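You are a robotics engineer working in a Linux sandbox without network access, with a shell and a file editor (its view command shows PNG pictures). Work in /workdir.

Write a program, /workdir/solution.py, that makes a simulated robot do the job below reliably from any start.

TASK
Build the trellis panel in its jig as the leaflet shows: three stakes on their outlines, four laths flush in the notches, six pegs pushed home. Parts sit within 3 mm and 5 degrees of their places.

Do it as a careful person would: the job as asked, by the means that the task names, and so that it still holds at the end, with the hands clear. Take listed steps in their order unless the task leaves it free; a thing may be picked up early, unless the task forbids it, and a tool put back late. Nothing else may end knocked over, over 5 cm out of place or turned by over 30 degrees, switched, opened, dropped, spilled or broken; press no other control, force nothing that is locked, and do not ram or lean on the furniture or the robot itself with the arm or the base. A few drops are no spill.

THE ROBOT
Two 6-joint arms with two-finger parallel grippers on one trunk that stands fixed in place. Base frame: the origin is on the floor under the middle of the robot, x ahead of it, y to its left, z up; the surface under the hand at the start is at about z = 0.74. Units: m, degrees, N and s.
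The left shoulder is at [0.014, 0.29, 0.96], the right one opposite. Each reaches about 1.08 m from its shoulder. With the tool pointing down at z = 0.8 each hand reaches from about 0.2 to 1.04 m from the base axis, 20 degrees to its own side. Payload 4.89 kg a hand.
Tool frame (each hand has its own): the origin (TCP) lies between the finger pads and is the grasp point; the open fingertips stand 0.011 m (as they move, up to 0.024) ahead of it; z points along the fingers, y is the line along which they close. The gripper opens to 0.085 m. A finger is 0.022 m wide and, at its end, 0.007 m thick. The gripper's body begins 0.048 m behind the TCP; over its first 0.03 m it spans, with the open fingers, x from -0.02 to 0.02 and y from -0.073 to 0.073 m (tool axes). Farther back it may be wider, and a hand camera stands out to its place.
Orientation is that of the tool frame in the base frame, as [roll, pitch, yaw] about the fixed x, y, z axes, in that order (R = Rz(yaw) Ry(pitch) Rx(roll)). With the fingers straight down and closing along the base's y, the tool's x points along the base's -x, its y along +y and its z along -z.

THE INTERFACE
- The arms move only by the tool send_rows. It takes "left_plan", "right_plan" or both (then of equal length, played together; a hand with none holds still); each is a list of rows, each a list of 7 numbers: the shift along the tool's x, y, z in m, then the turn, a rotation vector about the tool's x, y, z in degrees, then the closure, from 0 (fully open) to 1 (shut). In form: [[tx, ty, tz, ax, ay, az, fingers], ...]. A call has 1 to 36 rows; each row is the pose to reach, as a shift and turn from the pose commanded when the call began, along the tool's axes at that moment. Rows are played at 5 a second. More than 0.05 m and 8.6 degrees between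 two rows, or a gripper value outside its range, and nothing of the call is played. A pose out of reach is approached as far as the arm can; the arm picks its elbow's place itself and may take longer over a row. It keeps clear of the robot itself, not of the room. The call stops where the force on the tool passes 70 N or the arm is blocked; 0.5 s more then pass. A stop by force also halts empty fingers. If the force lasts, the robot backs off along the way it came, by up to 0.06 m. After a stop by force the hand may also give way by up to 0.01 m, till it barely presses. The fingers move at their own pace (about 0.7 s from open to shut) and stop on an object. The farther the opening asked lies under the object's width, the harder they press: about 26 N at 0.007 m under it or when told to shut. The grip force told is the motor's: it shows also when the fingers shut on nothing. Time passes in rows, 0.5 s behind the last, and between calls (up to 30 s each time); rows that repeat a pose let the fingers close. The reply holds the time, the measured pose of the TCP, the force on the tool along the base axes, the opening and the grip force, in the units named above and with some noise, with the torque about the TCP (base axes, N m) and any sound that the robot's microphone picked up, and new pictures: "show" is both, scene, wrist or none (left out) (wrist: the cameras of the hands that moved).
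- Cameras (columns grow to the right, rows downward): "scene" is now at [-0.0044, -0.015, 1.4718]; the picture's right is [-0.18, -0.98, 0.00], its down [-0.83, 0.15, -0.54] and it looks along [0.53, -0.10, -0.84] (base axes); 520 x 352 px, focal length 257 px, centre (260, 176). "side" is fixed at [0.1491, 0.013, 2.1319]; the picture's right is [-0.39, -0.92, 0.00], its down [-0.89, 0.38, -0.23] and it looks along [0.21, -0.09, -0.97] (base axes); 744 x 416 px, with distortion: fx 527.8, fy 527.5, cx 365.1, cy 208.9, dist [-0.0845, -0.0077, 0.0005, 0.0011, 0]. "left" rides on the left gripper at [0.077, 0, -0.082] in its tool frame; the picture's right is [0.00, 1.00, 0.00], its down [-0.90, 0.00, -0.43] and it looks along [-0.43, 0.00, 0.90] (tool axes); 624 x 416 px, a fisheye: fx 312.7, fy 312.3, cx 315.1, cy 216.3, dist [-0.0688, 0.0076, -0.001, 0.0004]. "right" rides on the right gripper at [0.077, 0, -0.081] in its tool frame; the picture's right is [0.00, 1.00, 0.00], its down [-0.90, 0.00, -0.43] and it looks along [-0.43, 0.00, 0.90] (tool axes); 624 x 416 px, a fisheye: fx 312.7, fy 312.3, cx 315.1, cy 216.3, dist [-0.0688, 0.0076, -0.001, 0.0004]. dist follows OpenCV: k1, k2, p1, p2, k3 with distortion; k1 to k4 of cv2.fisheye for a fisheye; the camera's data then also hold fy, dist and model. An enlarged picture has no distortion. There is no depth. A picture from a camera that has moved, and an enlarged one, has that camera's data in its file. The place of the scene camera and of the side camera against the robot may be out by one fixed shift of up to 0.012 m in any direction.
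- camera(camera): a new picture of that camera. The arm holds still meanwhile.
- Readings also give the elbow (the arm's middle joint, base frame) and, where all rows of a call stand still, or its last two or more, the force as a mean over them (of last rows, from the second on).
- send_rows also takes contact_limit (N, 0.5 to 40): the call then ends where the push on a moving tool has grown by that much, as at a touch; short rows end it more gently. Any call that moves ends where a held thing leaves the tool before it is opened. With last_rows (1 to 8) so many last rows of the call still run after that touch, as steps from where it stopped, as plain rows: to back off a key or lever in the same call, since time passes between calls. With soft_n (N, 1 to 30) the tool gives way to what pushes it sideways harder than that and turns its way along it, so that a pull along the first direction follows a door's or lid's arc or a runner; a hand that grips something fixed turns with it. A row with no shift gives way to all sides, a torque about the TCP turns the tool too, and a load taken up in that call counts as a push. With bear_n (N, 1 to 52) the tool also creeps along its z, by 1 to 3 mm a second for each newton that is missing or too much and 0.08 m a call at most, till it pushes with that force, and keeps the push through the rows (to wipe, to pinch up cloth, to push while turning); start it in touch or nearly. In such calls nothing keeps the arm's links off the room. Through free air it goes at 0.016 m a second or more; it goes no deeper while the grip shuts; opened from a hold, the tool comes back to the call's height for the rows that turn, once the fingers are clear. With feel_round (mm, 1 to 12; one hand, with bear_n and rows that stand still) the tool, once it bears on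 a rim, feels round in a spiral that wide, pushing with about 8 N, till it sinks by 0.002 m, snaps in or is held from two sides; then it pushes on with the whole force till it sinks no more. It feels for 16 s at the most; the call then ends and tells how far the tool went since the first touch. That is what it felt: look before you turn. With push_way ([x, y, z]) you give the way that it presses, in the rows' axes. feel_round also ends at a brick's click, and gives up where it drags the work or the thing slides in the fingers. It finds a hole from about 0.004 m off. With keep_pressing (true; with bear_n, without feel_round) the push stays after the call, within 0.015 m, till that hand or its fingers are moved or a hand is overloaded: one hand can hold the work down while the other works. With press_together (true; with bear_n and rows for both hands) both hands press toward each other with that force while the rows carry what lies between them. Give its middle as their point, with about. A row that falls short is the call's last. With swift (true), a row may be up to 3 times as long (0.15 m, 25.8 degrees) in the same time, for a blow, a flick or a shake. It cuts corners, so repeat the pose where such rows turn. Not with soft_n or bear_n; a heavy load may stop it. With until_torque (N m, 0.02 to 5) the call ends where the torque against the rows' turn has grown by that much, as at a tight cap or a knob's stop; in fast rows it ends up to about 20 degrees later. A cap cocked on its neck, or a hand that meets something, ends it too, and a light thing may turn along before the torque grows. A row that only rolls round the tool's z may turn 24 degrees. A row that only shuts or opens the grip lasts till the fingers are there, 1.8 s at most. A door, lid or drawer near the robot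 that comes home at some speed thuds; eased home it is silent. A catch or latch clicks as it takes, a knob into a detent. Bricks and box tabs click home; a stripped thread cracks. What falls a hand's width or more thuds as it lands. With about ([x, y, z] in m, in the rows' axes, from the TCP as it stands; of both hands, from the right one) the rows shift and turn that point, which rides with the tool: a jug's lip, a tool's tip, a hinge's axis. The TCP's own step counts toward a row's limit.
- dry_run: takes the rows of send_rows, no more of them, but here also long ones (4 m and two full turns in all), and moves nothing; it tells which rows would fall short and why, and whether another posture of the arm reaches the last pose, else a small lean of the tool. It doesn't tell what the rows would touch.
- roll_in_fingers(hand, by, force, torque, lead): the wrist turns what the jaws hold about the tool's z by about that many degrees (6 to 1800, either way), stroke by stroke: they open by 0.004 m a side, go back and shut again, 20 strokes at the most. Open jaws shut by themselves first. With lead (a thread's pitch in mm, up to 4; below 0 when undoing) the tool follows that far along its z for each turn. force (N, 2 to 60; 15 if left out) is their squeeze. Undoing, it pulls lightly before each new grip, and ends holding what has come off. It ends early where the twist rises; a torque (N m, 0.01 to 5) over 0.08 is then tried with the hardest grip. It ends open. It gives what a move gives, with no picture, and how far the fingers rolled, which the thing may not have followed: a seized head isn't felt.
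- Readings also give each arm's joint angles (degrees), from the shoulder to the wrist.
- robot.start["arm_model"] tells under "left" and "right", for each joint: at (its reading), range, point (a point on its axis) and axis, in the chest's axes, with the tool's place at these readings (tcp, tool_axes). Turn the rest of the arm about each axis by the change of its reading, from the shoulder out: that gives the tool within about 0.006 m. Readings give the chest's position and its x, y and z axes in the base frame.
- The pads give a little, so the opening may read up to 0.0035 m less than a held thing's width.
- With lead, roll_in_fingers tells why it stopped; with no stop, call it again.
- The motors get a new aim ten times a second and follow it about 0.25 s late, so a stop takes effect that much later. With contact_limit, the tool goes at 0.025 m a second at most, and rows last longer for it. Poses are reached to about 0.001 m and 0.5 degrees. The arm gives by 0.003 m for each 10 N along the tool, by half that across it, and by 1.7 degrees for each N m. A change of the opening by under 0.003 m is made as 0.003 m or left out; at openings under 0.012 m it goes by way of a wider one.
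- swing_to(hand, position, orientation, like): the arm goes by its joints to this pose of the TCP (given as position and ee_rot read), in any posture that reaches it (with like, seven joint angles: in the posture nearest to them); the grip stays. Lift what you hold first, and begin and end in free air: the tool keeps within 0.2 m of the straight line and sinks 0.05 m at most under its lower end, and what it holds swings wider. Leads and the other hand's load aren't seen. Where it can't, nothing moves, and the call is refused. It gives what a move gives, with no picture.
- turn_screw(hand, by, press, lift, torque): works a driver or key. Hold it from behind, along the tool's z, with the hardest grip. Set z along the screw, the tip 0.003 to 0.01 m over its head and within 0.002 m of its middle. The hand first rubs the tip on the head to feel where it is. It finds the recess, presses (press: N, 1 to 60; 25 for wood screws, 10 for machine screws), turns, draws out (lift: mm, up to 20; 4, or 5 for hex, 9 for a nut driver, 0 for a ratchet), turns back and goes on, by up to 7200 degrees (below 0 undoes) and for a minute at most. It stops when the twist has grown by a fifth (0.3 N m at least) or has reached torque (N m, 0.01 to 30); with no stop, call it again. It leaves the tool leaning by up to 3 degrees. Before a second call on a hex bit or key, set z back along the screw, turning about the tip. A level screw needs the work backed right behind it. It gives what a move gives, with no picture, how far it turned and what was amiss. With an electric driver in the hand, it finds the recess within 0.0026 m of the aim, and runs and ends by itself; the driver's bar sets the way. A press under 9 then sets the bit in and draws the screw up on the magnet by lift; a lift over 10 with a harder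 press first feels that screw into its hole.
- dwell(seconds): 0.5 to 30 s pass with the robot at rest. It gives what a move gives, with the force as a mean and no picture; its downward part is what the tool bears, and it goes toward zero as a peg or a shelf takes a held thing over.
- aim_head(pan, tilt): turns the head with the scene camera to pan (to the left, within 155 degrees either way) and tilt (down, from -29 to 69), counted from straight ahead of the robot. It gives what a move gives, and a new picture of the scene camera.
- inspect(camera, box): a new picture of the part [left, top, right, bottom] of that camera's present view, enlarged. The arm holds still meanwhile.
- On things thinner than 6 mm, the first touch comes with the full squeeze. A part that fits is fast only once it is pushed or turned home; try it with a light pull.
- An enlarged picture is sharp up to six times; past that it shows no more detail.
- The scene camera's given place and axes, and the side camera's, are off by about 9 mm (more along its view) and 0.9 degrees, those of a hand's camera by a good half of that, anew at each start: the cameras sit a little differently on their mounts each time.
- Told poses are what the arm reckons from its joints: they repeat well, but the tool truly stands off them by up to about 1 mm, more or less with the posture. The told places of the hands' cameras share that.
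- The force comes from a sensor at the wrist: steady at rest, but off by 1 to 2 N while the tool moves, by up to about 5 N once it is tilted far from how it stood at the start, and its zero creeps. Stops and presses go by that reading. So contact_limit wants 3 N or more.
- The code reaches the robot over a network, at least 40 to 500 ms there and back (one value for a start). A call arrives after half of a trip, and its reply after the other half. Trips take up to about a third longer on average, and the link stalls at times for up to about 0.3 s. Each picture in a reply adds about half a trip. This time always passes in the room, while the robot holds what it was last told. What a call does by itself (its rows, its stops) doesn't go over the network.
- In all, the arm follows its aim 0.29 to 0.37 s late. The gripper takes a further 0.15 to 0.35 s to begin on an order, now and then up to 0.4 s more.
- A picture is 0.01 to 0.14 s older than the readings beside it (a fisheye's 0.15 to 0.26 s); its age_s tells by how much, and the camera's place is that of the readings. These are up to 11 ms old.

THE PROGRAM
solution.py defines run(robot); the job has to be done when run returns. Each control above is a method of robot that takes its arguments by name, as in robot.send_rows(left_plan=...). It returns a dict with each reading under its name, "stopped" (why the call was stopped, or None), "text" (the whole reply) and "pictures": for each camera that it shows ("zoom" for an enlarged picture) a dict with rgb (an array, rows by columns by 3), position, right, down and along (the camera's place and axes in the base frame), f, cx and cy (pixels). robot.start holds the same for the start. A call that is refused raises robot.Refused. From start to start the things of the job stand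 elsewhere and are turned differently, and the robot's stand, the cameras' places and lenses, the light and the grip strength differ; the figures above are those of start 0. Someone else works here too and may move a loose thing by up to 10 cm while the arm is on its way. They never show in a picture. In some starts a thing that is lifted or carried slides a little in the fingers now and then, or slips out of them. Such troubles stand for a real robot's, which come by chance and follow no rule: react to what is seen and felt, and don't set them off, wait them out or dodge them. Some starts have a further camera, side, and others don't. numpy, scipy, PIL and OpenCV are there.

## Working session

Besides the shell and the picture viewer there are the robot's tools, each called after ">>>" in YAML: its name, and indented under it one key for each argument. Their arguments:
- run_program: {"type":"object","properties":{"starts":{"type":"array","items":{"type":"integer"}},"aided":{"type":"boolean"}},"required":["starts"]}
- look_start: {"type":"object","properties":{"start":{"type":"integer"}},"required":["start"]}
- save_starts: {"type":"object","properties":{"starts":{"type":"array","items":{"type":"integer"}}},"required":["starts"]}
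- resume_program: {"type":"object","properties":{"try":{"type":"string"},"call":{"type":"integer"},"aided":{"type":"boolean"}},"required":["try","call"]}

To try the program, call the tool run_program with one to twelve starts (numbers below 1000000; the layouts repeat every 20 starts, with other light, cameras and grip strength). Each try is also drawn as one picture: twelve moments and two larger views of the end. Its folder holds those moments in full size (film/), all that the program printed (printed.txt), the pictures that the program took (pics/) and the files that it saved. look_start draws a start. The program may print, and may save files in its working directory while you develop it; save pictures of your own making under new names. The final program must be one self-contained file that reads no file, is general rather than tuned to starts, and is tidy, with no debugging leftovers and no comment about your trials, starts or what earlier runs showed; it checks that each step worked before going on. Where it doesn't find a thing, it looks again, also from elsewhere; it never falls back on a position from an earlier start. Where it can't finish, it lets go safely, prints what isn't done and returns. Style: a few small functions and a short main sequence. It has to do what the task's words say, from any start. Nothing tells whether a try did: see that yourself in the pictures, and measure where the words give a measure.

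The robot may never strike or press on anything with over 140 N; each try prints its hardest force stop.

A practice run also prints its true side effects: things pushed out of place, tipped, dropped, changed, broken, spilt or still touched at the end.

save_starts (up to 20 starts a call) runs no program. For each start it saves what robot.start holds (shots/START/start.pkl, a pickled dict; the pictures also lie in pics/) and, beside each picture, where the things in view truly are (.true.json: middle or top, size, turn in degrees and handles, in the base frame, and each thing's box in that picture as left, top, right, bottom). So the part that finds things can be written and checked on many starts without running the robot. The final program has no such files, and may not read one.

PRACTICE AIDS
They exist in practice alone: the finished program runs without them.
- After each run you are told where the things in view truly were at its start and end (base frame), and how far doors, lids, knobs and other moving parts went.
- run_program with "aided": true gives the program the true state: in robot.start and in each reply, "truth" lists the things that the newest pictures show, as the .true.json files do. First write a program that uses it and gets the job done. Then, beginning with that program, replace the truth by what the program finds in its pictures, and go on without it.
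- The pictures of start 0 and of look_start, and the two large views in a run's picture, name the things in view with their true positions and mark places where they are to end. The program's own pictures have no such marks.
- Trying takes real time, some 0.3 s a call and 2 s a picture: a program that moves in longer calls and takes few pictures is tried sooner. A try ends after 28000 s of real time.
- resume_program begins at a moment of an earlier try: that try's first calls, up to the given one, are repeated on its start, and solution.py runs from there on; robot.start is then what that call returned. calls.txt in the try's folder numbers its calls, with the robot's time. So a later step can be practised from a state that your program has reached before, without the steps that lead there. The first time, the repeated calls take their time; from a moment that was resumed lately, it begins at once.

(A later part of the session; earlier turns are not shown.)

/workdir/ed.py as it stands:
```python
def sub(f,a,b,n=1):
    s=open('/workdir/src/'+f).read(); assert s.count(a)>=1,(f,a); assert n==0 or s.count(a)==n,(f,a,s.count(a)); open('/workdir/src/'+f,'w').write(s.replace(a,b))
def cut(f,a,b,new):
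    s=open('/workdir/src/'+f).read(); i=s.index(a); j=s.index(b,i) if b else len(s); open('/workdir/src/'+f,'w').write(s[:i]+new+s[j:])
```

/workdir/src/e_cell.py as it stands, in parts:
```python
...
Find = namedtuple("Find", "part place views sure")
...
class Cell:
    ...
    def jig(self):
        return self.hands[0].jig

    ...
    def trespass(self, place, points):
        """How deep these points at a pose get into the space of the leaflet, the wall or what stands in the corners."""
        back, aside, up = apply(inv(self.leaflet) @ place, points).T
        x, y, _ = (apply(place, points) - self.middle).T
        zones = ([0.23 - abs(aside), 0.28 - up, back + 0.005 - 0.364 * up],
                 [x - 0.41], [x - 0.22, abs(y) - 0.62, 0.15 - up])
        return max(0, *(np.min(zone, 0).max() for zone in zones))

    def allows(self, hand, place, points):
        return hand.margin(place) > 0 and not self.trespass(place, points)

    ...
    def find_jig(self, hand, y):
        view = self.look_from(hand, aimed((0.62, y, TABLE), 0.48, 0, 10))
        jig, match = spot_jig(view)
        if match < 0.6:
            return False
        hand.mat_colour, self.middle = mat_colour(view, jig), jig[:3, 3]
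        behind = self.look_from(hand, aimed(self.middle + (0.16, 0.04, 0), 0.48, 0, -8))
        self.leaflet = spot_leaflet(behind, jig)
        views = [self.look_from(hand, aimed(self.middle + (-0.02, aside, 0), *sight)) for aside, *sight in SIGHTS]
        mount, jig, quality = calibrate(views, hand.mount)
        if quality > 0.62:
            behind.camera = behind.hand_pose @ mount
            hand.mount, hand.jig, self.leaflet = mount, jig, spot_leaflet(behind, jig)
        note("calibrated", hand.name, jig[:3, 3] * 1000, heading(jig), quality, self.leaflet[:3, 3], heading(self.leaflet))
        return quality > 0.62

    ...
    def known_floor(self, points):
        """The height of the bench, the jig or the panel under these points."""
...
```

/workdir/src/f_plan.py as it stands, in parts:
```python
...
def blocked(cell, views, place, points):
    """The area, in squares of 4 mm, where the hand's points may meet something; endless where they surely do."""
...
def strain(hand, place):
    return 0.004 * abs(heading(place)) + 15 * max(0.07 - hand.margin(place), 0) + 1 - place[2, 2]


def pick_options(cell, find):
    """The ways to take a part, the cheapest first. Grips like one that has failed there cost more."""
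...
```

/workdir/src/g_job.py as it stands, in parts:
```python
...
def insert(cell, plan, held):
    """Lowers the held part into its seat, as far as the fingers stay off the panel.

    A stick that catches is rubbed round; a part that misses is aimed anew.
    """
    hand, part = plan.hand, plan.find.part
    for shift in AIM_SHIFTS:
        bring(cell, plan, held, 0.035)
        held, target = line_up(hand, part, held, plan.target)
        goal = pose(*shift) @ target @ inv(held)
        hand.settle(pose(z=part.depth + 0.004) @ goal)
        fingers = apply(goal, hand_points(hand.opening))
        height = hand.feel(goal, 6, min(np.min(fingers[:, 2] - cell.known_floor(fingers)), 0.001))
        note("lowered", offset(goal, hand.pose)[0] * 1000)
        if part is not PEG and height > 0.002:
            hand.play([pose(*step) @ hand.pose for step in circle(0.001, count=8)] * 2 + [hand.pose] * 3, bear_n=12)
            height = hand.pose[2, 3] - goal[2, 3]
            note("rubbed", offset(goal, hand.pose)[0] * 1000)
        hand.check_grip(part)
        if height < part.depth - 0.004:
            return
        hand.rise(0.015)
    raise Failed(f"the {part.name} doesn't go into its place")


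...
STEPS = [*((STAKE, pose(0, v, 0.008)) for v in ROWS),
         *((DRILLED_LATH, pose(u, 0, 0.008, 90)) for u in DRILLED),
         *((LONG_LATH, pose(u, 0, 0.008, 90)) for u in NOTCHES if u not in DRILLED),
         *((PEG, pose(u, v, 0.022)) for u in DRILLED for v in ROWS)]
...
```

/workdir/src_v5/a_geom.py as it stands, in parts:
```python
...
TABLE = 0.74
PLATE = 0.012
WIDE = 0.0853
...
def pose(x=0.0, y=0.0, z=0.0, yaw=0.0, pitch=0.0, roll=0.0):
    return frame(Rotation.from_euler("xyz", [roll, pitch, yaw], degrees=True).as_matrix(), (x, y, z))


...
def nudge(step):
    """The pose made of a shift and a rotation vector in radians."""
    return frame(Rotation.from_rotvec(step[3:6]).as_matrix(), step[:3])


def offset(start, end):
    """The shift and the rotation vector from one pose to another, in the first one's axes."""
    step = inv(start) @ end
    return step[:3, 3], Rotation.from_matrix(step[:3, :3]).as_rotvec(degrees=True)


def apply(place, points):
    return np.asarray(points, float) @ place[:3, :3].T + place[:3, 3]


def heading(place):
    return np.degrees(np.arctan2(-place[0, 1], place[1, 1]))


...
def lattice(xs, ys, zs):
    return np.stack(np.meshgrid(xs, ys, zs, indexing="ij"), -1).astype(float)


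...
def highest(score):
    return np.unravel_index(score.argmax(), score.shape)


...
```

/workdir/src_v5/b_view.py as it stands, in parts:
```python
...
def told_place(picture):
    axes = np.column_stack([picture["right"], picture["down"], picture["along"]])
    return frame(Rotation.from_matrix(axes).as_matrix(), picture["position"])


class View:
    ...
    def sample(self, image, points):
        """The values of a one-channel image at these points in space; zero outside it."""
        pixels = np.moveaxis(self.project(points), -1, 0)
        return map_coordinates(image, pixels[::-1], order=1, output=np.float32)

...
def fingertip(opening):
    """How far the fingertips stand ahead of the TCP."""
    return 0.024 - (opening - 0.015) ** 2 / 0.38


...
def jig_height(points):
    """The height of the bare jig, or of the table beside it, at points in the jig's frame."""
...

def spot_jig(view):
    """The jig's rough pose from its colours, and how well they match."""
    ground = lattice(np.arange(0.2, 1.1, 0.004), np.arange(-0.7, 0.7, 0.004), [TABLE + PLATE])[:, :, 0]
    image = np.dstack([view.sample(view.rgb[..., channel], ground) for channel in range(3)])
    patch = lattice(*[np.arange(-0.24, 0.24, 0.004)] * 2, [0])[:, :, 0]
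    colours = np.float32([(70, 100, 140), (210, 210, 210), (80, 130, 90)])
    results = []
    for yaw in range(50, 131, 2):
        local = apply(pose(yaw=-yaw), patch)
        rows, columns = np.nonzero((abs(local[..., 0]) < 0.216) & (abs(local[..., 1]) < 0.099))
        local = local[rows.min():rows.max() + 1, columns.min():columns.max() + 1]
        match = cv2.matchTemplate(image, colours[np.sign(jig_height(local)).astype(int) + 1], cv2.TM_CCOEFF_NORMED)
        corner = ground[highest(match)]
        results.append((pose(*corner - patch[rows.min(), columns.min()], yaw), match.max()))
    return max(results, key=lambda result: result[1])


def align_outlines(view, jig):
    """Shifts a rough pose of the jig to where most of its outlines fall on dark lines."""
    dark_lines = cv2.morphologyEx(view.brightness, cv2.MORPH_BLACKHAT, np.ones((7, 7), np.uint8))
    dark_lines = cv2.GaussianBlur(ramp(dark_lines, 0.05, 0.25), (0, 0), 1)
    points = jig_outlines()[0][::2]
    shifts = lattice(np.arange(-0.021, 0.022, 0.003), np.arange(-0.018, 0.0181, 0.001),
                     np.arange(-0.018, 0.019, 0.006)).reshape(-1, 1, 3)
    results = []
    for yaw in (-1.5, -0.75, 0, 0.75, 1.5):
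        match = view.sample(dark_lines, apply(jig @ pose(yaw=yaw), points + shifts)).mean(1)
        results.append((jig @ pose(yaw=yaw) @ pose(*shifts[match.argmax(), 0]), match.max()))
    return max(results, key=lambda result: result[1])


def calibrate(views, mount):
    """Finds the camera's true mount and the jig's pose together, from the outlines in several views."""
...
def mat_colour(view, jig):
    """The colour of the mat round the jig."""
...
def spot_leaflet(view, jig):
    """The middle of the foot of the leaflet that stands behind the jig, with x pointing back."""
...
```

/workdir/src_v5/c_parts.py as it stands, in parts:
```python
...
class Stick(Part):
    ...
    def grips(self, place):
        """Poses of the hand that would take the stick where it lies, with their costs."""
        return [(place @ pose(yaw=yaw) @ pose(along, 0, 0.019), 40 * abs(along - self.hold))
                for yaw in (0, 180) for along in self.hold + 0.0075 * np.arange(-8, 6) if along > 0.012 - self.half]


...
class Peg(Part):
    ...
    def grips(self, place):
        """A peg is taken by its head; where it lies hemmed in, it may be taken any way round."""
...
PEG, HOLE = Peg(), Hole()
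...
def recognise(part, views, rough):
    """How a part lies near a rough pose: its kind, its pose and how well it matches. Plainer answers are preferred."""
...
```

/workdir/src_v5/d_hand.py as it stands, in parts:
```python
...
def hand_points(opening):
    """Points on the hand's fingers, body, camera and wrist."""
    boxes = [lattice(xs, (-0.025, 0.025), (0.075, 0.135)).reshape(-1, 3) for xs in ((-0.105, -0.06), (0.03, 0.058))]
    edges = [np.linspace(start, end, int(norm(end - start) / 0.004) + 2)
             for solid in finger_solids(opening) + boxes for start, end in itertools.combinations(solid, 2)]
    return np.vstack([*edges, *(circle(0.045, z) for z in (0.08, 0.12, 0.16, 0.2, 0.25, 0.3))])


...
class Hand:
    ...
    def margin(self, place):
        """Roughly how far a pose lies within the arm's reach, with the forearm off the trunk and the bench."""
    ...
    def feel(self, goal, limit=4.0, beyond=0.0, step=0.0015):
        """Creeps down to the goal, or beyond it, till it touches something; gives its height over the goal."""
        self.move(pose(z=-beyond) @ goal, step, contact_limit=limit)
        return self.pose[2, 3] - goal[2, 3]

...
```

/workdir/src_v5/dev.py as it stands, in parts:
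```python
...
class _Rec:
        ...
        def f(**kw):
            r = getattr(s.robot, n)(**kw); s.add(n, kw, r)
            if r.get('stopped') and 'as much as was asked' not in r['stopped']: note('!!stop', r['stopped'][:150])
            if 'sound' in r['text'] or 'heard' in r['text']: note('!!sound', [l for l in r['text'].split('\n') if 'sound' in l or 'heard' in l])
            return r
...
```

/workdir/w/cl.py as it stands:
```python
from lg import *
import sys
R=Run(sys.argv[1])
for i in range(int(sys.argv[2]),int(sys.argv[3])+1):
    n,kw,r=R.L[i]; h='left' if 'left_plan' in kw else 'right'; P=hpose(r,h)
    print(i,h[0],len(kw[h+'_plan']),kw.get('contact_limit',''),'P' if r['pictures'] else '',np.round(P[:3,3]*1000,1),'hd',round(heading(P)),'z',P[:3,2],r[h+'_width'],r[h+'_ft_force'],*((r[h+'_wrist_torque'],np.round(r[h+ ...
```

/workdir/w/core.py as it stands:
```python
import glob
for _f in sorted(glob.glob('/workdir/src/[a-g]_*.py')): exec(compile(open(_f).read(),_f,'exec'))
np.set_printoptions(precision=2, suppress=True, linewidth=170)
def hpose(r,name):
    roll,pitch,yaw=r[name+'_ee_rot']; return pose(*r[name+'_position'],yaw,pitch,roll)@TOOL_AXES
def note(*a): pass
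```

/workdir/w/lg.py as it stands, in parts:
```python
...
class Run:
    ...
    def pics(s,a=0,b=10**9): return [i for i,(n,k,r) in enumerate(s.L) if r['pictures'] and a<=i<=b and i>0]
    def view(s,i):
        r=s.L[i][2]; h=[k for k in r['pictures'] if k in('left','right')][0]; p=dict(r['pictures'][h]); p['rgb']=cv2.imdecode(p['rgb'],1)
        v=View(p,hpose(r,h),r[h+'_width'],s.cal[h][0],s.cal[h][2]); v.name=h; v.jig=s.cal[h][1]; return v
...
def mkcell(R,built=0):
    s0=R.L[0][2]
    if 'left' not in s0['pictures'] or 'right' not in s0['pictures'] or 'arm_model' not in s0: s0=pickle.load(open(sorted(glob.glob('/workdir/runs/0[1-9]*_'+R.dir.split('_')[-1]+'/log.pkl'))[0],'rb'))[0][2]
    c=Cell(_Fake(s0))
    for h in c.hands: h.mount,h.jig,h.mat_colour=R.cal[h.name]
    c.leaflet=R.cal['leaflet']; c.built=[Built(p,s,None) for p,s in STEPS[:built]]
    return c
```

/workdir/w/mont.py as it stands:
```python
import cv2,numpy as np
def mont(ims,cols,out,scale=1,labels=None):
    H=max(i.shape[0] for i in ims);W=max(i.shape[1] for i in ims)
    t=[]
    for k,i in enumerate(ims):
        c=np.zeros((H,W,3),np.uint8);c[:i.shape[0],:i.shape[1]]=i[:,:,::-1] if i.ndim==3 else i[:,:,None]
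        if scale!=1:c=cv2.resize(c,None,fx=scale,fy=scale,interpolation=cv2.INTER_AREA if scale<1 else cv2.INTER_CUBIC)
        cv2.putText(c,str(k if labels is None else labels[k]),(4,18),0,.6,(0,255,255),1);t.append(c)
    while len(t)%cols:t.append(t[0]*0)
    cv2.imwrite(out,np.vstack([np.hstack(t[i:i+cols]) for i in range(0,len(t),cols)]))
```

View /workdir/w/a.png

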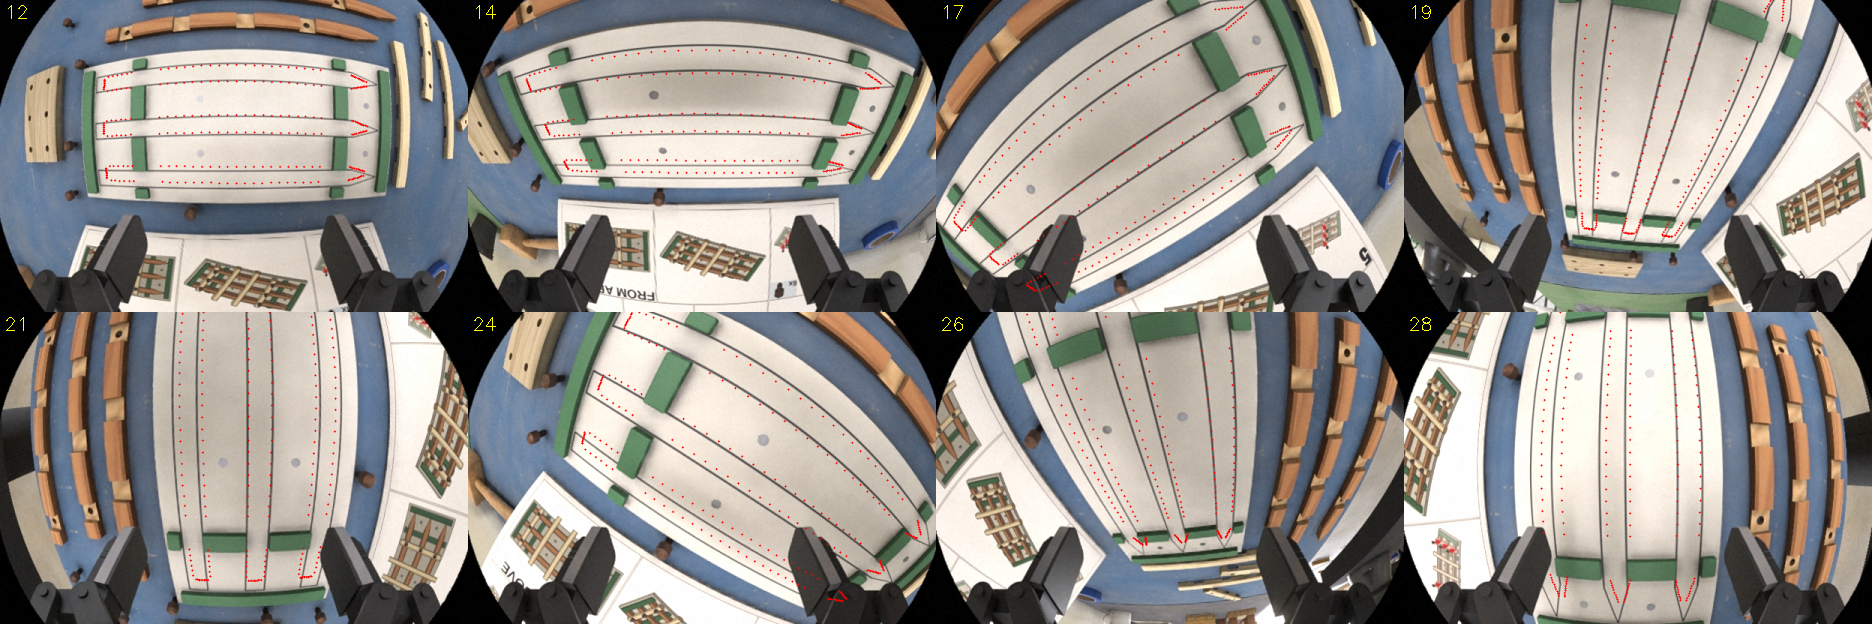

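```bash
cd /workdir && cat > /tmp/e.py <<'E'
from ed import *
cut('b_view.py','def spot_jig(view):','def align_outlines','''def spot_jig(view):
    """The jig's rough pose from its colours, and how well they match. It may seem higher or lower than it is."""
    patch = lattice(*[np.arange(-0.24, 0.24, 0.004)] * 2, [0])[:, :, 0]
    colours = np.float32([(70, 100, 140), (210, 210, 210), (80, 130, 90)])
    results = []
    for height in TABLE + PLATE + np.arange(-0.024, 0.025, 0.008):
        ground = lattice(np.arange(0.2, 1.1, 0.004), np.arange(-0.7, 0.7, 0.004), [height])[:, :, 0]
        image = np.dstack([view.sample(view.rgb[..., channel], ground) for channel in range(3)])
        for yaw in range(50, 131, 2):
            local = apply(pose(yaw=-yaw), patch)
            rows, columns = np.nonzero((abs(local[..., 0]) < 0.216) & (abs(local[..., 1]) < 0.099))
            local = local[rows.min():rows.max() + 1, columns.min():columns.max() + 1]
            template = colours[np.sign(jig_height(local)).astype(int) + 1]
            match = cv2.matchTemplate(image, template, cv2.TM_CCOEFF_NORMED)
            results.append((pose(*ground[highest(match)] - patch[rows.min(), columns.min()], yaw), match.max()))
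    return max(results, key=lambda result: result[1])


''')
sub('b_view.py','for yaw in (-1.5, -0.75, 0, 0.75, 1.5):','for yaw in np.arange(-3, 3.1, 0.75):')
sub('e_cell.py','hand.mat_colour, self.middle = mat_colour(view, jig), jig[:3, 3]','hand.mat_colour, self.middle = mat_colour(view, jig), np.r_[jig[:2, 3], TABLE + PLATE]')
E
PYTHONPATH=. python /tmp/e.py; cd w; cat > t24.py <<'E'
from lg import *
import sys,time
E=[]
for d in sorted(glob.glob('/workdir/runs/03[159]_*')):
    R=Run(d.split('/')[-1]); s0=R.L[0][2]
    for h in ('left','right'):
        if R.cal[h][1] is None: continue
        told=inv(hpose(s0,h))@told_place(s0['pictures'][h]); o=offset(told,R.cal[h][0]); E.append(np.r_[o[0]*1000,o[1]])
    del R
E=np.array(E); print(len(E),'sd',E.std(0),'max',abs(E).max(0))
R=Run('039_start99'); K=R.pics(0,80)
for ks in (K[2:10],K[12:20],K[22:30]):
    V=[R.view(k) for k in ks]; mount=R.cal['left'][0]; t=time.time()
    j,m=spot_jig(R.view(ks[0]-4)); print('far',j[:3,3]*1000,heading(j),m,time.time()-t)
    m2,j,q=calibrate(V,mount); print(offset(mount,m2)[0]*1000,offset(mount,m2)[1],j[:3,3]*1000,heading(j),q,time.time()-t)
E
python t24.py
```

```text
46 sd [2.64 3.11 6.46 0.38 0.34 0.34] max [ 6.45  8.35 14.63  0.77  0.81  0.93]
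far [552.   4. 776.] 89.99999999999999 0.83142763 2.8863470554351807
[ 1.94 -1.6  15.83] [0.44 0.2  0.19] [548.53   9.69 752.73] 90.06313634815979 0.7484756097560976 11.016413450241089
far [548.   8. 768.] 89.99999999999999 0.8506227 2.859898328781128
[ 2.04 -1.7  15.82] [0.43 0.17 0.11] [548.5    9.62 752.63] 90.12248882975277 0.7489837398373984 10.828038215637207
far [552.   8. 776.] 89.99999999999999 0.8323646 2.9375085830688477
[ 1.96 -0.99 15.3 ] [0.51 0.15 0.19] [548.51   9.83 753.13] 90.02301329460103 0.7433943089430894 11.594977140426636
```

```bash
cd /workdir/w; cat > t25.py <<'E'
from lg import *
import sys,time
rng=np.random.default_rng(int(sys.argv[1]))
for d in sorted(glob.glob('/workdir/runs/03[59]_*'))[int(sys.argv[1])::2]:
    R=Run(d.split('/')[-1]); K=R.pics(0,60)
    for h,ks in (('left',K[:10]),('right',K[10:20])):
        if R.cal[h][1] is None or R.view(ks[0]).name!=h: continue
        step=np.r_[rng.choice([-1,1],3)*(.008,.008,.022),np.radians(rng.choice([-1,1],3)*1.0)]
        bad=R.cal[h][0]@nudge(step); V=[R.view(k) for k in ks]
        for v in V: v.camera=v.hand_pose@bad
        j0,m0=spot_jig(V[0]); lf=spot_leaflet(V[1],j0); col=mat_colour(V[0],j0)
        m,j,q=calibrate(V[2:],bad); print(d[-7:],h,np.sign(step[2]),'%.2f %.2f'%(m0,q),offset(R.cal[h][0],m)[0]*1000,offset(R.cal[h][1],j)[0]*1000,'leaf',offset(R.cal['leaflet'],lf)[0][:2]*1000,'col',col-R.cal[h][2],flush=True)
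E
OMP_NUM_THREADS=1 python t25.py 0 > /tmp/o0 & OMP_NUM_THREADS=1 python t25.py 1 > /tmp/o1; wait; cat /tmp/o0 /tmp/o1 | tr -s ' ' | cut -c1-150
```

```text
start38 left 1.0 0.86 0.74 [ 0. -0. 0.] [-0. 0. -0.] leaf [20.59 3.15] col [-1.37 -0.58 -0.72]
start38 right -1.0 0.84 0.74 [-0. 0. -0.] [ 0. -0. 0.] leaf [-22.3 -12.8] col [-0.21 0.31 0.63]
start57 left 1.0 0.85 0.75 [-0. 0. -0.] [ 0. -0. 0.] leaf [ 8.51 17.93] col [-1.05 -1.23 -1.11]
start57 right -1.0 0.84 0.73 [-0. 0. 0.] [-0. -0. 0.] leaf [-5.18 15.12] col [0.24 0.23 1.02]
start62 left 1.0 0.85 0.76 [-0. -0. 0.] [ 0. 0. -0.] leaf [24.68 10.38] col [0.08 0.06 0.5 ]
start62 right -1.0 0.87 0.75 [ 0. 0. -0.] [0. 0. 0.] leaf [-21.7 8.01] col [ 0.39 0.17 -0.4 ]
start74 left -1.0 0.85 0.76 [ 0. -0. 0.] [-0. 0. -0.] leaf [ -5.94 -45.15] col [-0.07 -0.27 -0.91]
start74 right -1.0 0.85 0.75 [-0. 0. -0.] [ 0. -0. 0.] leaf [-21.69 -12.38] col [1.12 0.24 0.63]
start81 left 1.0 0.84 0.73 [ 0. 0. -0.] [ 0. -0. 0.] leaf [ 24.78 -19.19] col [ 0.24 0.2 -0.8 ]
start81 right -1.0 0.83 0.74 [-0. 0. 0.] [ 0. -0. -0.] leaf [-8.05 5.66] col [-0.3 0.09 0.54]
start85 left 1.0 0.78 0.74 [-0. -0. 0.] [ 0. -0. -0.] leaf [23.11 14.17] col [ 0.52 0.05 -0.6 ]
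start85 right 1.0 0.77 0.75 [0. 0. 0.] [-0. -0. 0.] leaf [ 4.82 -2.07] col [ 0.03 -0.38 -0.27]
start87 left 1.0 0.85 0.75 [ 0. 0. -0.] [0. 0. 0.] leaf [-15.09 -12.27] col [-1.02 -2.33 -2.51]
start87 right 1.0 0.82 0.74 [ 0.01 0.01 -0. ] [-0. 0. 0.] leaf [-9.58 -5.65] col [ 0.28 -0.42 -0.39]
start91 left 1.0 0.89 0.75 [ 0. -0. 0.] [-0. 0. -0.] leaf [17.76 25.48] col [-0.21 -0.58 -0.39]
start91 right -1.0 0.84 0.75 [-0. -0. 0.] [ 0. 0. -0.] leaf [12.28 41.98] col [-0.2 0.01 0.9 ]
start93 left -1.0 0.86 0.76 [ 0. 0. -0.] [0. 0. 0.] leaf [-23.8 -31.55] col [0.48 0.35 0.44]
start93 right 1.0 0.83 0.75 [-0. -0. 0.] [ 0. 0. -0.] leaf [-13.86 -33.78] col [0.51 0.77 0.61]
start44 left 1.0 0.85 0.75 [ 0. 0. -0.] [-0. 0. 0.] leaf [ 2.55 -18.77] col [0.3 0.55 0.23]
start44 right -1.0 0.85 0.75 [-0.23 0.45 -0.07] [-0.05 -0.05 0.08] leaf [12.55 42.29] col [-5.4 -7.52 -9.17]
start60 left -1.0 0.84 0.75 [-0. 0. -0.] [ 0. -0. 0.] leaf [13.31 19.68] col [-0.45 -1.6 -2.35]
start60 right 1.0 0.83 0.75 [-0. -0. 0.] [ 0. -0. -0.] leaf [-12.59 6.55] col [ 0.94 0.6 -0.01]
start69 left -1.0 0.84 0.73 [ 0. 0. -0.] [ 0. -0. 0.] leaf [-19.88 -23.87] col [0.1 0.04 0.35]
start69 right 1.0 0.81 0.74 [-0. -0. 0.] [-0. 0. -0.] leaf [ 6.32 -26.59] col [0.21 1.04 1.05]
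start76 left 1.0 0.86 0.76 [ 0. -0. 0.] [-0. 0. -0.] leaf [ 4.89 -5.77] col [-1.85 -1.75 -2.13]
start76 right -1.0 0.85 0.74 [ 0. -0. 0.] [-0. 0. -0.] leaf [ -4.26 -10.4 ] col [0.73 1.49 1.56]
start83 left -1.0 0.86 0.75 [ 0. 0.01 -0. ] [-0. -0. 0.] leaf [-5.6 12.09] col [-1.06 -0.55 -0.18]
start83 right 1.0 0.86 0.74 [ 0. -0. 0.] [-0. 0. -0.] leaf [ 6.81 -2.83] col [-1.05 -0.17 0.09]
start86 left -1.0 0.85 0.75 [ 0. 0. -0.] [ 0. -0. 0.] leaf [ 12.4 -24.08] col [-0.02 -0.86 -2.38]
start86 right -1.0 0.80 0.74 [-0. 0.01 -0. ] [ 0. -0. 0.] leaf [-5.12 26.85] col [-0.62 -1.36 -0.91]
start88 left 1.0 0.86 0.74 [-0. 0. -0.] [ 0. -0. 0.] leaf [-10.99 -12.91] col [-1.22 -0.29 -0.22]
start88 right -1.0 0.84 0.75 [-0. 0. -0.] [ 0. -0. 0.] leaf [-23.31 -13.45] col [ 0.11 -0.82 0.48]
start92 left 1.0 0.87 0.76 [ 0. 0. -0.] [-0. 0. 0.] leaf [18.37 -7.36] col [-0.14 0.3 -0.57]
start92 right 1.0 0.81 0.75 [-0. 0. -0.] [ 0. -0. 0.] leaf [ 4.23 33.71] col [-0.21 -0.74 -0.58]
```

```bash
cd /workdir; awk '$1>=590' runs/039_start91/notes.txt | grep -v "examined\|hover 1\|grip" | cut -c1-110 | tail -42; echo; awk '$1>=320 && $1<=372' runs/039_start92/notes.txt | cut -c1-120; cd w;  python cl.py 039_start92 332 341
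```

```text
596 plans direct:0.3,right,-75,1.00,0.026
599 hover 0.824
610 in hand [ 0.14 -0.3  -0.11] [-0.03  0.11  0.  ] 0.926
610 hole [ 0.71 -0.29 -0.01] 1.0
615 lowered [ 0.17  0.12 -0.18]
625 pressed 8 -0.073 2.0
705 plans aside:1.5,right,93,0.87,0.026
710 hover 0.55
808 plans aside:1.1,right,-86,1.00,0.026
813 hover 0.0
814 FAILED the peg is no longer where it was
870 plans aside:1.3,right,-86,1.00,0.026
900 plans direct:5.6,right,94,0.53,0.026
905 hover 0.935
916 in hand [0.16 0.23 0.31] [-1.12  1.34 -0.02] 0.85
916 hole [ 0.96  0.   -0.01] 0.9
921 lowered [5.93 0.13 8.69]
926 in hand [ 0.23  0.02 -0.09] [-0.18  0.23 -0.  ] 0.85
926 hole [ 0.64  0.65 -0.01] 0.9
931 lowered [5.81 0.61 8.73]
936 in hand [ 0.28 -0.09 -0.08] [ 0.31  0.37 -0.  ] 0.85
936 hole [ 0.94  0.17 -0.01] 0.9
941 lowered [5.44 1.   8.89]
946 in hand [ 0.17  0.04 -0.04] [-0.19  0.28 -0.  ] 0.85
946 hole [ 0.77 -0.28 -0.01] 1.0
951 lowered [5.23 0.43 8.02]
961 pressed 8 -0.174 1.7
969 end 2040.8

327 examined long lath [563.84 214.87 748.  ] [563.2  214.12 748.19] -172.094 [ 0. -0.  1.] 0 0.93
327 plans direct:0.0,left,8,1.00,0.032
331 hover 1.0
337 grip -0.446 0.02 30.6
340 FAILED the left hand doesn't hold the long lath
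352 examined long lath [560.96 215.39 748.  ] [561.47 213.56 748.09] -172.108 [ 0. -0.  1.] 0 0.932
352 plans direct:4.8,right,-172,1.00,0.032
358 hover 1.0
364 grip -0.005 0.02 31.1
370 in hand [ 0.22 -0.54  0.53] [ 0.   -0.13  0.02] 0.917
332 l 4   [533.  209.5 786.9] hd 8 z [0. 0. 1.] 0.0316 [-1.0, 0.3, 0.6] 
333 l 3   [533.8 210.7 788.1] hd 8 z [0. 0. 1.] 0.0316 [-0.6, 0.3, -0.4] 
334 l 3   [533.8 209.6 787.3] hd 8 z [-0.   -0.01  1.  ] 0.0316 [-0.8, 0.4, -0.4] 
335 l 3   [533.7 210.8 787.1] hd 8 z [-0.  0.  1.] 0.0316 [-0.9, 0.8, -0.6] 
336 l 7 4.0  [533.4 209.6 767.8] hd 8 z [0. 0. 1.] 0.0316 [-0.6, 0.6, 0.0] 
337 l 3   [533.4 209.6 767.9] hd 8 z [0. 0. 1.] 0.02 [-0.6, 1.1, 0.5] 
338 l 3   [533.2 209.6 787.8] hd 8 z [0. 0. 1.] 0.02 [-1.2, 1.2, -1.0] 
339 l 3   [533.3 209.5 787.8] hd 8 z [0. 0. 1.] 0.0279 [-1.1, 0.9, -0.7] 
340 l 5   [533.1 209.6 828.3] hd 8 z [0. 0. 1.] 0.0279 [-0.7, 0.9, -0.7] 
341 l 1   [532.9 209.6 834. ] hd 8 z [0. 0. 1.] 0.0279 [-0.5, 1.3, -0.5] 
```

```bash
cd /workdir/w; cat > t26.py <<'E'
from lg import *
for d in sorted(glob.glob('/workdir/runs/039_*')):
    R=Run(d.split('/')[-1]); c=mkcell(R); c.leaflet=c.leaflet@pose(-0.05); T=[]
    for k in R.pics(0,52):
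        v=R.view(k); T.append(55-1000*c.trespass(v.hand_pose,hand_points(WIDE)))
    print(d[-7:],np.round(T[:10]))
E
python t26.py
```

```text
start81 [55 55 55 55 55 55 55 55 55 55]
start83 [55 55 55 55 55 55 55 55 55 55]
start85 [55 55 55 55 55 55 55 55 55 55]
start86 [55 55 55 55 55 55 55 55 55 55]
start87 [55 55 55 55 55 55 55 55 55 55]
start88 [55 55 55 55 55 55 55 55 55 55]
start91 [55 55 55 55 55 55 55 55 55 55]
start92 [55 55 55 55 55 55 55 55 55 55]
start93 [55 55 55 55 55 55 55 55 55 55]
start99 [55 55 55 55 55 55 55 55 55 55]
```

```bash
cd /workdir; for f in runs/0{06,07,11,19,31,35,39}_*/notes.txt; do grep -B2 'lowered' $f | grep -A1 hole | grep lowered | sed "s|^|${f:5:12} |"; done 2>/dev/null | tr -d '[]' | awk '{if ($6>3) print $0, "h=", 0.56*($4<0?-$4:$4)+0.83*$6}'; cd w; python cl.py 039_start91 920 922; python cl.py 039_start91 950 952;  cat > t27.py <<'E'
from lg import *
for run,calls in (('039_start91',(921,931,941,951)),('035_start74',(982,1028))):
  R=Run(run); c=mkcell(R,12)
  for k in calls:
    n,kw,r=R.L[k]; h='left' if 'left_plan' in kw else 'right'; P=hpose(r,h); w=r[h+'_width']
    tips=apply(P,lattice((-.011,.011),(-w/2-.007,-w/2,w/2,w/2+.007),[-fingertip(w)]).reshape(-1,3)); f=apply(P,hand_points(w))
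    loc=apply(inv(R.cal[h][1]),tips); print(run,k,'true tip over panel',(loc[:,2].min()-.016)*1000,loc[loc[:,2].argmin(),:2]*1000,'model',np.min(f[:,2]-c.known_floor(f))*1000,r['stopped'] and r['stopped'][:60],r[h+'_ft_force'])
E
python t27.py
```

```text
019_start31/ 676 lowered 7.05 0.6  8.07 h= 10.6461
019_start31/ 686 lowered 7.63 0.38 8.21 h= 11.0871
019_start31/ 696 lowered 7.61 0.52 7.22 h= 10.2542
019_start31/ 706 lowered 7.03 0.5  8.15 h= 10.7013
019_start31/ 716 lowered 7.67 0.08 7.56 h= 10.57
019_start31/ 726 lowered 7.28 0.36 7.64 h= 10.418
019_start31/ 839 lowered 4.29 0.68 6.99 h= 8.2041
019_start32/ 745 lowered  4.53 -0.24  8.14 h= 9.293
031_start42/ 1003 lowered 5.09 0.12 5.84 h= 7.6976
031_start49/ 587 lowered  0.57 -0.31 10.01 h= 8.6275
031_start49/ 597 lowered  0.54  0.11 10.22 h= 8.785
031_start49/ 607 lowered  0.31  0.01 10.17 h= 8.6147
031_start49/ 617 lowered  0.72  0.19 10.48 h= 9.1016
031_start49/ 627 lowered  0.41 -0.59 10.58 h= 9.011
031_start49/ 637 lowered  0.91  0.18 10.58 h= 9.291
031_start49/ 678 lowered -0.14 -0.65 11.99 h= 10.0301
031_start49/ 688 lowered -0.22 -0.13 11.75 h= 9.8757
031_start49/ 1153 lowered  4.32 -0.21  6.57 h= 7.8723
031_start50/ 617 lowered  0.58  0.04 10.97 h= 9.4299
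031_start50/ 627 lowered  0.67 -0.18 11.13 h= 9.6131
031_start50/ 683 lowered  0.94 -0.26 10.64 h= 9.3576
031_start50/ 693 lowered  1.05  0.22 10.54 h= 9.3362
031_start50/ 899 lowered  7.76  0.31 12.01 h= 14.3139
031_start50/ 909 lowered  5.82 -0.13  6.91 h= 8.9945
031_start54/ 588 lowered  8.51 -0.5  10.3  h= 13.3146
031_start54/ 598 lowered  8.07  0.47 11.25 h= 13.8567
031_start54/ 608 lowered  9.07 -0.64 10.25 h= 13.5867
031_start54/ 618 lowered  8.94 -0.01 10.54 h= 13.7546
031_start54/ 628 lowered  9.24  0.49 10.15 h= 13.5989
031_start54/ 638 lowered  8.78  0.02 10.63 h= 13.7397
031_start54/ 708 lowered  7.85 -0.44 10.84 h= 13.3932
031_start54/ 718 lowered  7.75 -0.45 11.11 h= 13.5613
031_start54/ 728 lowered 4.32 0.38 6.43 h= 7.7561
031_start54/ 846 lowered -0.46  0.48 12.02 h= 10.2342
031_start54/ 856 lowered  0.25 -0.07  8.25 h= 6.9875
031_start54/ 1097 lowered  7.95 -0.18 11.18 h= 13.7314
031_start54/ 1107 lowered  8.24  0.26 11.12 h= 13.844
031_start54/ 1117 lowered 5.97 0.48 7.44 h= 9.5184
035_start38/ 894 lowered 4.77 0.23 7.15 h= 8.6057
035_start60/ 1026 lowered 4.63 0.5  7.61 h= 8.9091
035_start62/ 1130 lowered 4.21 0.46 6.95 h= 8.1261
035_start69/ 1296 lowered  4.27 -0.4   6.92 h= 8.1348
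035_start69/ 1420 lowered  4.24 -0.33  6.99 h= 8.1761
035_start74/ 982 lowered 4.89 0.07 6.02 h= 7.735
035_start74/ 1028 lowered 4.8  0.14 7.15 h= 8.6225
039_start81/ 832 lowered 5.56 0.27 8.17 h= 9.8947
039_start91/ 921 lowered 5.93 0.13 8.69 h= 10.5335
039_start91/ 931 lowered 5.81 0.61 8.73 h= 10.4995
039_start91/ 941 lowered 5.44 1.   8.89 h= 10.4251
039_start91/ 951 lowered 5.23 0.43 8.02 h= 9.5854
039_start92/ 477 lowered -0.62  0.09  4.12 h= 3.7668
039_start92/ 847 lowered  4.94 -0.03  7.43 h= 8.9333
920 r 3   [489.6  67.6 803. ] hd 91 z [ 0.02 -0.55  0.84] 0.0141 [-0.3, -1.6, 0.6] 
921 r 5 6  [489.5  68.1 796. ] hd 90 z [ 0.01 -0.55  0.84] 0.0141 [-0.6, -2.1, 1.3] 
922 r 2   [489.4  68.  811.3] hd 90 z [ 0.01 -0.55  0.84] 0.0141 [-0.6, -1.6, 0.2] 
950 r 3   [488.9  66.8 803.3] hd 91 z [ 0.02 -0.56  0.83] 0.0141 [-0.4, -1.5, 0.1] 
951 r 6 6  [487.8  66.6 795. ] hd 91 z [ 0.02 -0.56  0.83] 0.0141 [-0.8, -1.9, 1.1] 
952 r 3   [487.8  66.6 795. ] hd 91 z [ 0.02 -0.56  0.83] 0.0226 [-0.4, -1.9, 1.5] 
039_start91 921 true tip over panel 1.1416029836211066 [61.99 44.72] model 0.4154115659965596 None [-0.6, -2.1, 1.3]
039_start91 931 true tip over panel 1.1577392653087242 [62.41 45.46] model 0.438734822620801 None [-0.8, -1.8, 1.0]
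039_start91 941 true tip over panel 1.147513971158323 [61.35 44.46] model 0.3956547688657164 None [-2.9, -2.5, 2.1]
039_start91 951 true tip over panel 0.2234107169558769 [61.12 46.46] model -0.5482629801740746 None [-0.8, -1.9, 1.1]
035_start74 982 true tip over panel -1.064498784609222 [60.45 74.72] model -1.6842068980231772 stopped in row 11 (left hand): the force on the tool changed [1.2, 0.6, 4.9]
035_start74 1028 true tip over panel -0.5302979192919194 [57.45 69.46] model -1.0596576415079495 stopped in row 10 (right hand): the force on the tool change [0.2, -0.4, 1.6]
```

```bash
cd /workdir; cat > /tmp/e.py <<'E'
from ed import *
sub('g_job.py','''        height = hand.feel(goal, 6, min(np.min(fingers[:, 2] - cell.known_floor(fingers)), 0.001))
''','''        room = np.min(fingers[:, 2] - cell.known_floor(fingers))
        height = hand.feel(goal, 6, np.clip(room, 0.005 - part.depth, 0.001))
''')
E
PYTHONPATH=. python /tmp/e.py; awk '$1>=626 && $1<=905' runs/039_start91/notes.txt | cut -c1-130; cd w; python cl.py 039_start91 711 730 | cut -c1-120
```

```text
638 examined peg [ 526.51 -218.02  754.  ] [ 526.3  -220.36  746.98] 93.301 [-1.   -0.   -0.02] 0 0.648
646 examined peg [461.42 -72.57 754.  ] [463.24 -81.9  761.05] -0.076 [-0. -0.  1.] 0 0.15
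652 examined peg [ 462.92 -143.07  754.  ] [ 487.8  -140.93  760.99] -0.084 [0. 0. 1.] 0 0.111
661 examined peg [640.02   4.   754.  ] [618.07  -6.92 765.08] -12.329 [-0.99 -0.01 -0.14] 0 0.192
670 examined peg [461.55 -50.7  754.  ] [471.14 -33.79 763.56] 100.583 [-1.   -0.   -0.05] 0 0.138
677 examined peg [461.55  25.8  754.  ] [469.45  28.   765.05] -135.947 [-0.74  0.02  0.68] 0 0.321
683 examined peg [461.55  84.3  754.  ] [469.22 104.21 766.47] -140.148 [-0.64  0.11  0.76] 0 0.275
695 examined peg [640.44  16.13 754.  ] [618.79  24.   766.33] 1.209 [-1.    0.   -0.06] 0 0.244
702 examined peg [638.94 -57.37 754.  ] [618.67 -52.58 764.41] -2.471 [-0.99 -0.   -0.11] 0 0.256
705 plans aside:1.5,right,93,0.87,0.026
710 hover 0.55
716 grip 0.056 0.014 33.9
735 examined peg [380.34  -2.07 754.  ] [378.05  -0.49 746.75] 94.011 [-1. -0. -0.] 0 1.0
745 examined peg [461.61 -50.57 754.  ] [469.62 -42.85 764.02] -175.903 [-0.59 -0.1   0.8 ] 0 0.205
752 examined peg [463.11  85.93 754.  ] [469.04 106.3  768.74] -174.941 [-0.55 -0.12  0.82] 0 0.308
764 examined peg [457.08   3.82 754.  ] [470.53 -21.77 764.08] -101.58 [-1.    0.   -0.05] 0 0.253
771 examined peg [461.58 -72.68 754.  ] [469.68 -83.81 764.81] 137.981 [-0.69 -0.06  0.72] 0 0.351
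780 examined peg [546.28 216.28 754.  ] [545.14 184.59 764.67] 140.983 [-0.62 -0.12  0.78] 0 0.253
790 examined peg [640.34   3.96 754.  ] [618.58  -7.77 764.92] -13.352 [-0.99 -0.01 -0.11] 0 0.244
799 examined peg [639.92 -58.86 754.  ] [622.67 -51.02 760.94] -1.016 [-0.  0.  1.] 0 0.216
806 examined peg [638.42  16.14 754.  ] [621.75  25.82 760.96] 0.216 [ 0. -0.  1.] 0 0.162
808 plans aside:1.1,right,-86,1.00,0.026
813 hover 0.0
814 FAILED the peg is no longer where it was
827 examined peg [299.17 -31.72 754.  ] [298.98 -31.39 747.27] 93.867 [-1.    0.   -0.01] 0 0.924
839 examined peg [ 462.09 -143.54  754.  ] [ 487.28 -140.59  772.43] -0.015 [-0.03 -0.01 -1.  ] 0 0.167
852 examined peg [640.56   3.38 754.  ] [618.45  -6.79 764.72] -10.058 [-0.99 -0.01 -0.14] 0 0.154
861 examined peg [640.99 -56.89 754.  ] [622.52 -51.32 760.9 ] -1.29 [ 0. -0.  1.] 0 0.139
868 examined peg [637.99  18.11 754.  ] [621.58  26.89 760.98] -0.279 [-0.  0.  1.] 0 0.111
870 plans aside:1.3,right,-86,1.00,0.026
875 hover 1.0
881 grip -0.431 0.014 33.7
900 examined peg [380.18 -71.38 754.  ] [376.23 -69.53 747.2 ] 93.949 [-1. -0. -0.] 0 1.0
900 plans direct:5.6,right,94,0.53,0.026
905 hover 0.935
711 r 4   [ 526.3 -223.2  787. ] hd 93 z [ 0.03 -0.5   0.87] 0.0255 [-1.1, -1.4, 1.1] 
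712 r 3   [ 526.3 -223.2  787.1] hd 93 z [ 0.03 -0.5   0.87] 0.0255 [-1.0, -1.2, 0.9] 
713 r 3   [ 526.1 -223.2  786.2] hd 93 z [ 0.02 -0.5   0.86] 0.0255 [-0.8, -1.6, 1.3] 
714 r 3   [ 527.2 -222.7  787.1] hd 93 z [ 0.03 -0.49  0.87] 0.0255 [-0.7, -1.7, 0.9] 
715 r 7 4.0  [ 526.3 -223.   766.5] hd 94 z [ 0.03 -0.5   0.87] 0.0255 [-0.8, -1.8, 1.1] 
716 r 3   [ 526.3 -223.1  766.7] hd 94 z [ 0.03 -0.5   0.87] 0.0137 [-0.9, -1.4, 1.9] 
717 r 3   [ 526.1 -223.1  786.6] hd 94 z [ 0.03 -0.5   0.87] 0.0137 [-1.1, -1.1, 0.6] 
718 r 2   [ 526.  -223.1  822.8] hd 94 z [ 0.03 -0.5   0.87] 0.0137 [-0.3, -1.5, 0.7] 
719 r 7   [378.2  -1.9 822.3] hd 94 z [ 0.03 -0.5   0.87] 0.0137 [-0.7, -1.5, 0.8] 
720 r 2   [378.2  -2.9 786.8] hd 94 z [ 0.03 -0.5   0.87] 0.0137 [-1.2, -1.1, 1.2] 
721 r 15 3  [378.3  -2.8 766.4] hd 94 z [ 0.03 -0.5   0.87] 0.0137 [-0.9, -1.6, 1.7] row 15 
722 r 3   [378.3  -2.8 766.4] hd 94 z [ 0.03 -0.5   0.87] 0.0211 [-0.7, -1.3, 1.2] 
723 r 5   [377.5  -2.7 806.8] hd 94 z [ 0.03 -0.5   0.87] 0.0211 [-0.6, -1.2, 1.0] 
724 r 2   [377.8  -3.1 837.6] hd 94 z [ 0.03 -0.5   0.87] 0.0211 [-0.4, -1.9, 0.4] 
725 r 18   [ 417.8 -619.9 1078.7] hd 0 z [ 0. -0.  1.] 0.0211 [-0.6, -0.2, 0.2] 
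726 l 16   [ 598.6    9.3 1036.5] hd 0 z [ 0.18 -0.    0.98] 0.0847 [1.2, 0.5, -0.8] 
727 l 2  P [ 598.6    9.7 1036.5] hd 0 z [0.17 0.   0.98] 0.0847 [1.2, 0.6, -1.3] 
728 l 16   [ 420.8  620.3 1083.1] hd 0 z [-0. -0.  1.] 0.0847 [1.7, -1.0, -1.4] 
729 r 17   [385.2   5.5 848.3] hd 70 z [-0.13 -0.35  0.93] 0.0211 [-0.8, -1.1, -0.1] 
730 r 3   [385.3   5.3 848.2] hd 70 z [-0.13 -0.35  0.93] 0.0847 [-0.7, -1.2, -0.3] 
```

```bash
cd /workdir; for f in runs/0{19,31,35,39}_*/notes.txt; do grep 'examined peg' $f | sed "s|^|${f:5:12} |"; done | tr -d '[]' | awk '{m=$NF; if (m>0.37 && m<0.72) print $1,$2,$8,$9,$10,$12,$13,$14,m}' | sort -k9 -n | column -t | awk '{print}' | cut -c1-100; cd w; cat > t28.py <<'E'
from lg import *
R=Run('039_start91'); c=mkcell(R,12); seat=STEPS[12][1]
for call,r in ((735,(.380,-.002)),(827,(.299,-.0317)),(900,(.380,-.071))):
    V=[R.view(k) for k in R.pics(0,call)[-3:]]; k,pl,m=recognise(PEG,V,pose(*r,.754)); f=Find(k,pl,V,True); print(call,pl[:3,3]*1000,pl[2,:3])
    for o in pick_options(c,f):
        if o.grip[2,2]<0.6 and o.opening>0.02:
            best=[]
            for yaw in PEG.turns:
                goal=o.hand.jig@seat@pose(yaw=yaw)@inv(pl)@o.grip; P=apply(goal,hand_points(0.022))
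                if goal[2,2]>.8 and c.allows(o.hand,goal,hand_points(.022)): best.append((round(1000*np.min(P[:,2]-c.known_floor(P)),1),round(strain(o.hand,goal),1),round(heading(goal))))
            print('  ',o.hand.name,round(o.cost,1),round(heading(o.grip)),(inv(o.grip)@pl)[0,3].round(4),sorted(best)[::-1][:6])
E
python t28.py
```

```text
735 [378.05  -0.49 746.75] [-1. -0. -0.]
   right 2.0 -86 0.0075 []
   left 2.2 -86 0.0075 []
827 [298.98 -31.39 747.27] [-1.    0.   -0.01]
   right 26.9 -86 0.0075 []
900 [376.23 -69.53 747.2 ] [-1. -0. -0.]
   right 5.1 94 0.0075 [(np.float64(-5.6), np.float64(1.4), -180), (np.float64(-5.6), np.float64(1.1), -90), (np.float64(-5.6), np.float64(0.5), 90), (np.float64(-7.4), np.float64(0.8), 0), (np.float64(-9.2), np.float64(1.2), -45), (np.float64(-9.2), np.float64(1.2), -60)]
   right 6.5 -86 0.0075 []bash: column: command not found
```

```bash
cd /workdir; for f in runs/0{19,31,35,39}_*/notes.txt; do grep 'examined peg' $f | sed "s|^|${f:5:3}_${f:14:2} |"; done | tr -d '[]' | awk '{m=$NF; if (m>0.37 && m<0.7) print $1,$2,int($8),int($9),int($10),$14,m}' | sort -k7 -n | paste - - - ; cd w; cat > t28.py <<'E'
from lg import *
R=Run('039_start91'); c=mkcell(R,12); seat=STEPS[12][1]
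for call,r in ((735,(.380,-.002)),(900,(.380,-.071))):
    V=[R.view(k) for k in R.pics(0,call)[-3:]]; k,pl,m=recognise(PEG,V,pose(*r,.754)); f=Find(k,pl,V,True); print(call,pl[:3,3]*1000,pl[2,:3])
    for g,cost in PEG.grips(pl):
        if g[2,2]<0.6 and (inv(g)@pl)[0,3]>.005:
            P=apply(g,hand_points(.026)); print('  ',round(heading(g)),round(cost,1),blocked(c,V,g,hand_points(.026)),(P[:,2]-c.known_floor(P)).min().round(4),[(round(h.margin(g),3),round(strain(h,g),1)) for h in c.hands],c.trespass(g,hand_points(.026)))
E
python t28.py
```

```text
035_57 1072 641 -181 763 0.65 0.372	035_74 1133 959 -254 755 1. 0.373	035_60 1838 607 28 752 -1. 0.375
035_74 1255 573 -83 766 0.7 0.38	035_60 1773 487 -290 772 -1. 0.383	019_31 784 619 -79 765 -0.11 0.385
031_49 1388 585 -183 762 0.86 0.387	031_49 1492 889 -357 753 0.15 0.389	035_57 1022 658 -239 772 -0.99 0.391
035_60 1520 608 -290 771 0.01 0.396	035_60 1657 607 -290 772 -1. 0.396	035_60 1280 469 -233 764 0.71 0.397
035_74 1409 634 -84 763 0.92 0.397	035_60 1448 547 -290 772 -1. 0.404	035_62 945 521 -82 762 0.69 0.405
031_49 1240 525 -183 763 0.05 0.412	035_57 1002 658 -239 772 -0.98 0.413	035_60 1613 487 -290 771 -1. 0.413
035_69 1325 520 -183 764 0.71 0.416	035_60 1388 590 -232 763 0.78 0.418	035_62 864 520 -82 764 0.72 0.418
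035_74 1127 574 -82 765 0.68 0.418	035_74 1273 694 -82 762 0.86 0.419	035_74 1003 680 100 759 -0.98 0.42
035_57 1208 641 -182 764 0.75 0.421	035_60 1735 521 -233 763 -0.17 0.421	035_57 1114 659 -239 770 -0.12 0.426
035_60 1723 547 -290 772 -1. 0.426	035_60 1851 548 -290 772 -1. 0.426	031_49 1382 523 -183 766 0.65 0.429
035_60 1163 521 -233 763 -0.16 0.434	035_60 1430 487 -290 771 -0.98 0.435	035_57 966 659 -239 771 -0.12 0.444
031_49 1464 657 -239 771 -1. 0.447	031_49 1209 906 -355 761 0.87 0.453	035_57 1066 658 -13 771 -0.15 0.453
035_60 1094 518 -237 761 0.83 0.456	035_60 1801 547 -65 773 0.96 0.457	035_60 1626 610 28 752 0.91 0.463
035_60 1406 547 -65 773 0.91 0.474	039_93 60 791 67 760 1. 0.476	035_60 1881 607 -290 772 -0.99 0.478
035_60 1512 607 -290 772 -0.99 0.489	035_60 1601 547 -290 772 -1. 0.489	035_60 1795 608 -65 771 -0.14 0.5
035_74 1285 587 -140 772 -1. 0.5	035_60 1687 607 -290 772 -0.99 0.511	019_33 56 791 67 761 1. 0.525
035_60 1348 607 -290 772 -0.99 0.532	035_60 1595 607 -290 772 -0.99 0.556	035_60 1767 607 -290 772 -0.99 0.574
019_39 57 645 -43 761 1. 0.595	031_42 936 618 -220 746 -0.02 0.6	039_86 767 711 -290 767 0.99 0.605
035_60 1140 521 -234 760 -0.31 0.618	031_49 55 693 -247 760 1. 0.619	035_69 1244 568 -54 758 0.01 0.63
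019_31 615 460 -228 761 1. 0.632	035_60 1117 521 -234 760 -0.36 0.632	019_39 305 645 -43 761 1. 0.643
039_91 638 526 -220 746 -0.02 0.648	019_26 683 712 -290 767 1. 0.651	019_32 527 422 -250 747 0.01 0.667
039_85 532 761 -350 761 1. 0.675	019_31 485 526 -220 747 0.01 0.679	019_31 655 526 -220 747 0.03 0.679
039_91 588 526 -220 747 -0.01 0.685	039_92 617 423 -251 747 0.01 0.685	019_26 161 605 -158 760 1. 0.69
031_50 554 641 -196 788 1. 0.697		
735 [378.05  -0.49 746.75] [-1. -0. -0.]
   94 0.4 1 -0.0003 [(np.float64(-0.0), np.float64(1.9)), (np.float64(-0.003), np.float64(1.9))] 0
   -86 0.4 0 -0.0003 [(np.float64(0.007), np.float64(1.8)), (np.float64(0.021), np.float64(1.5))] 0
900 [376.23 -69.53 747.2 ] [-1. -0. -0.]
   94 0.4 3 0.0001 [(np.float64(-0.017), np.float64(2.2)), (np.float64(0.015), np.float64(1.7))] 0
   -86 0.4 5 0.0001 [(np.float64(-0.01), np.float64(2.0)), (np.float64(0.053), np.float64(1.1))] 0
```

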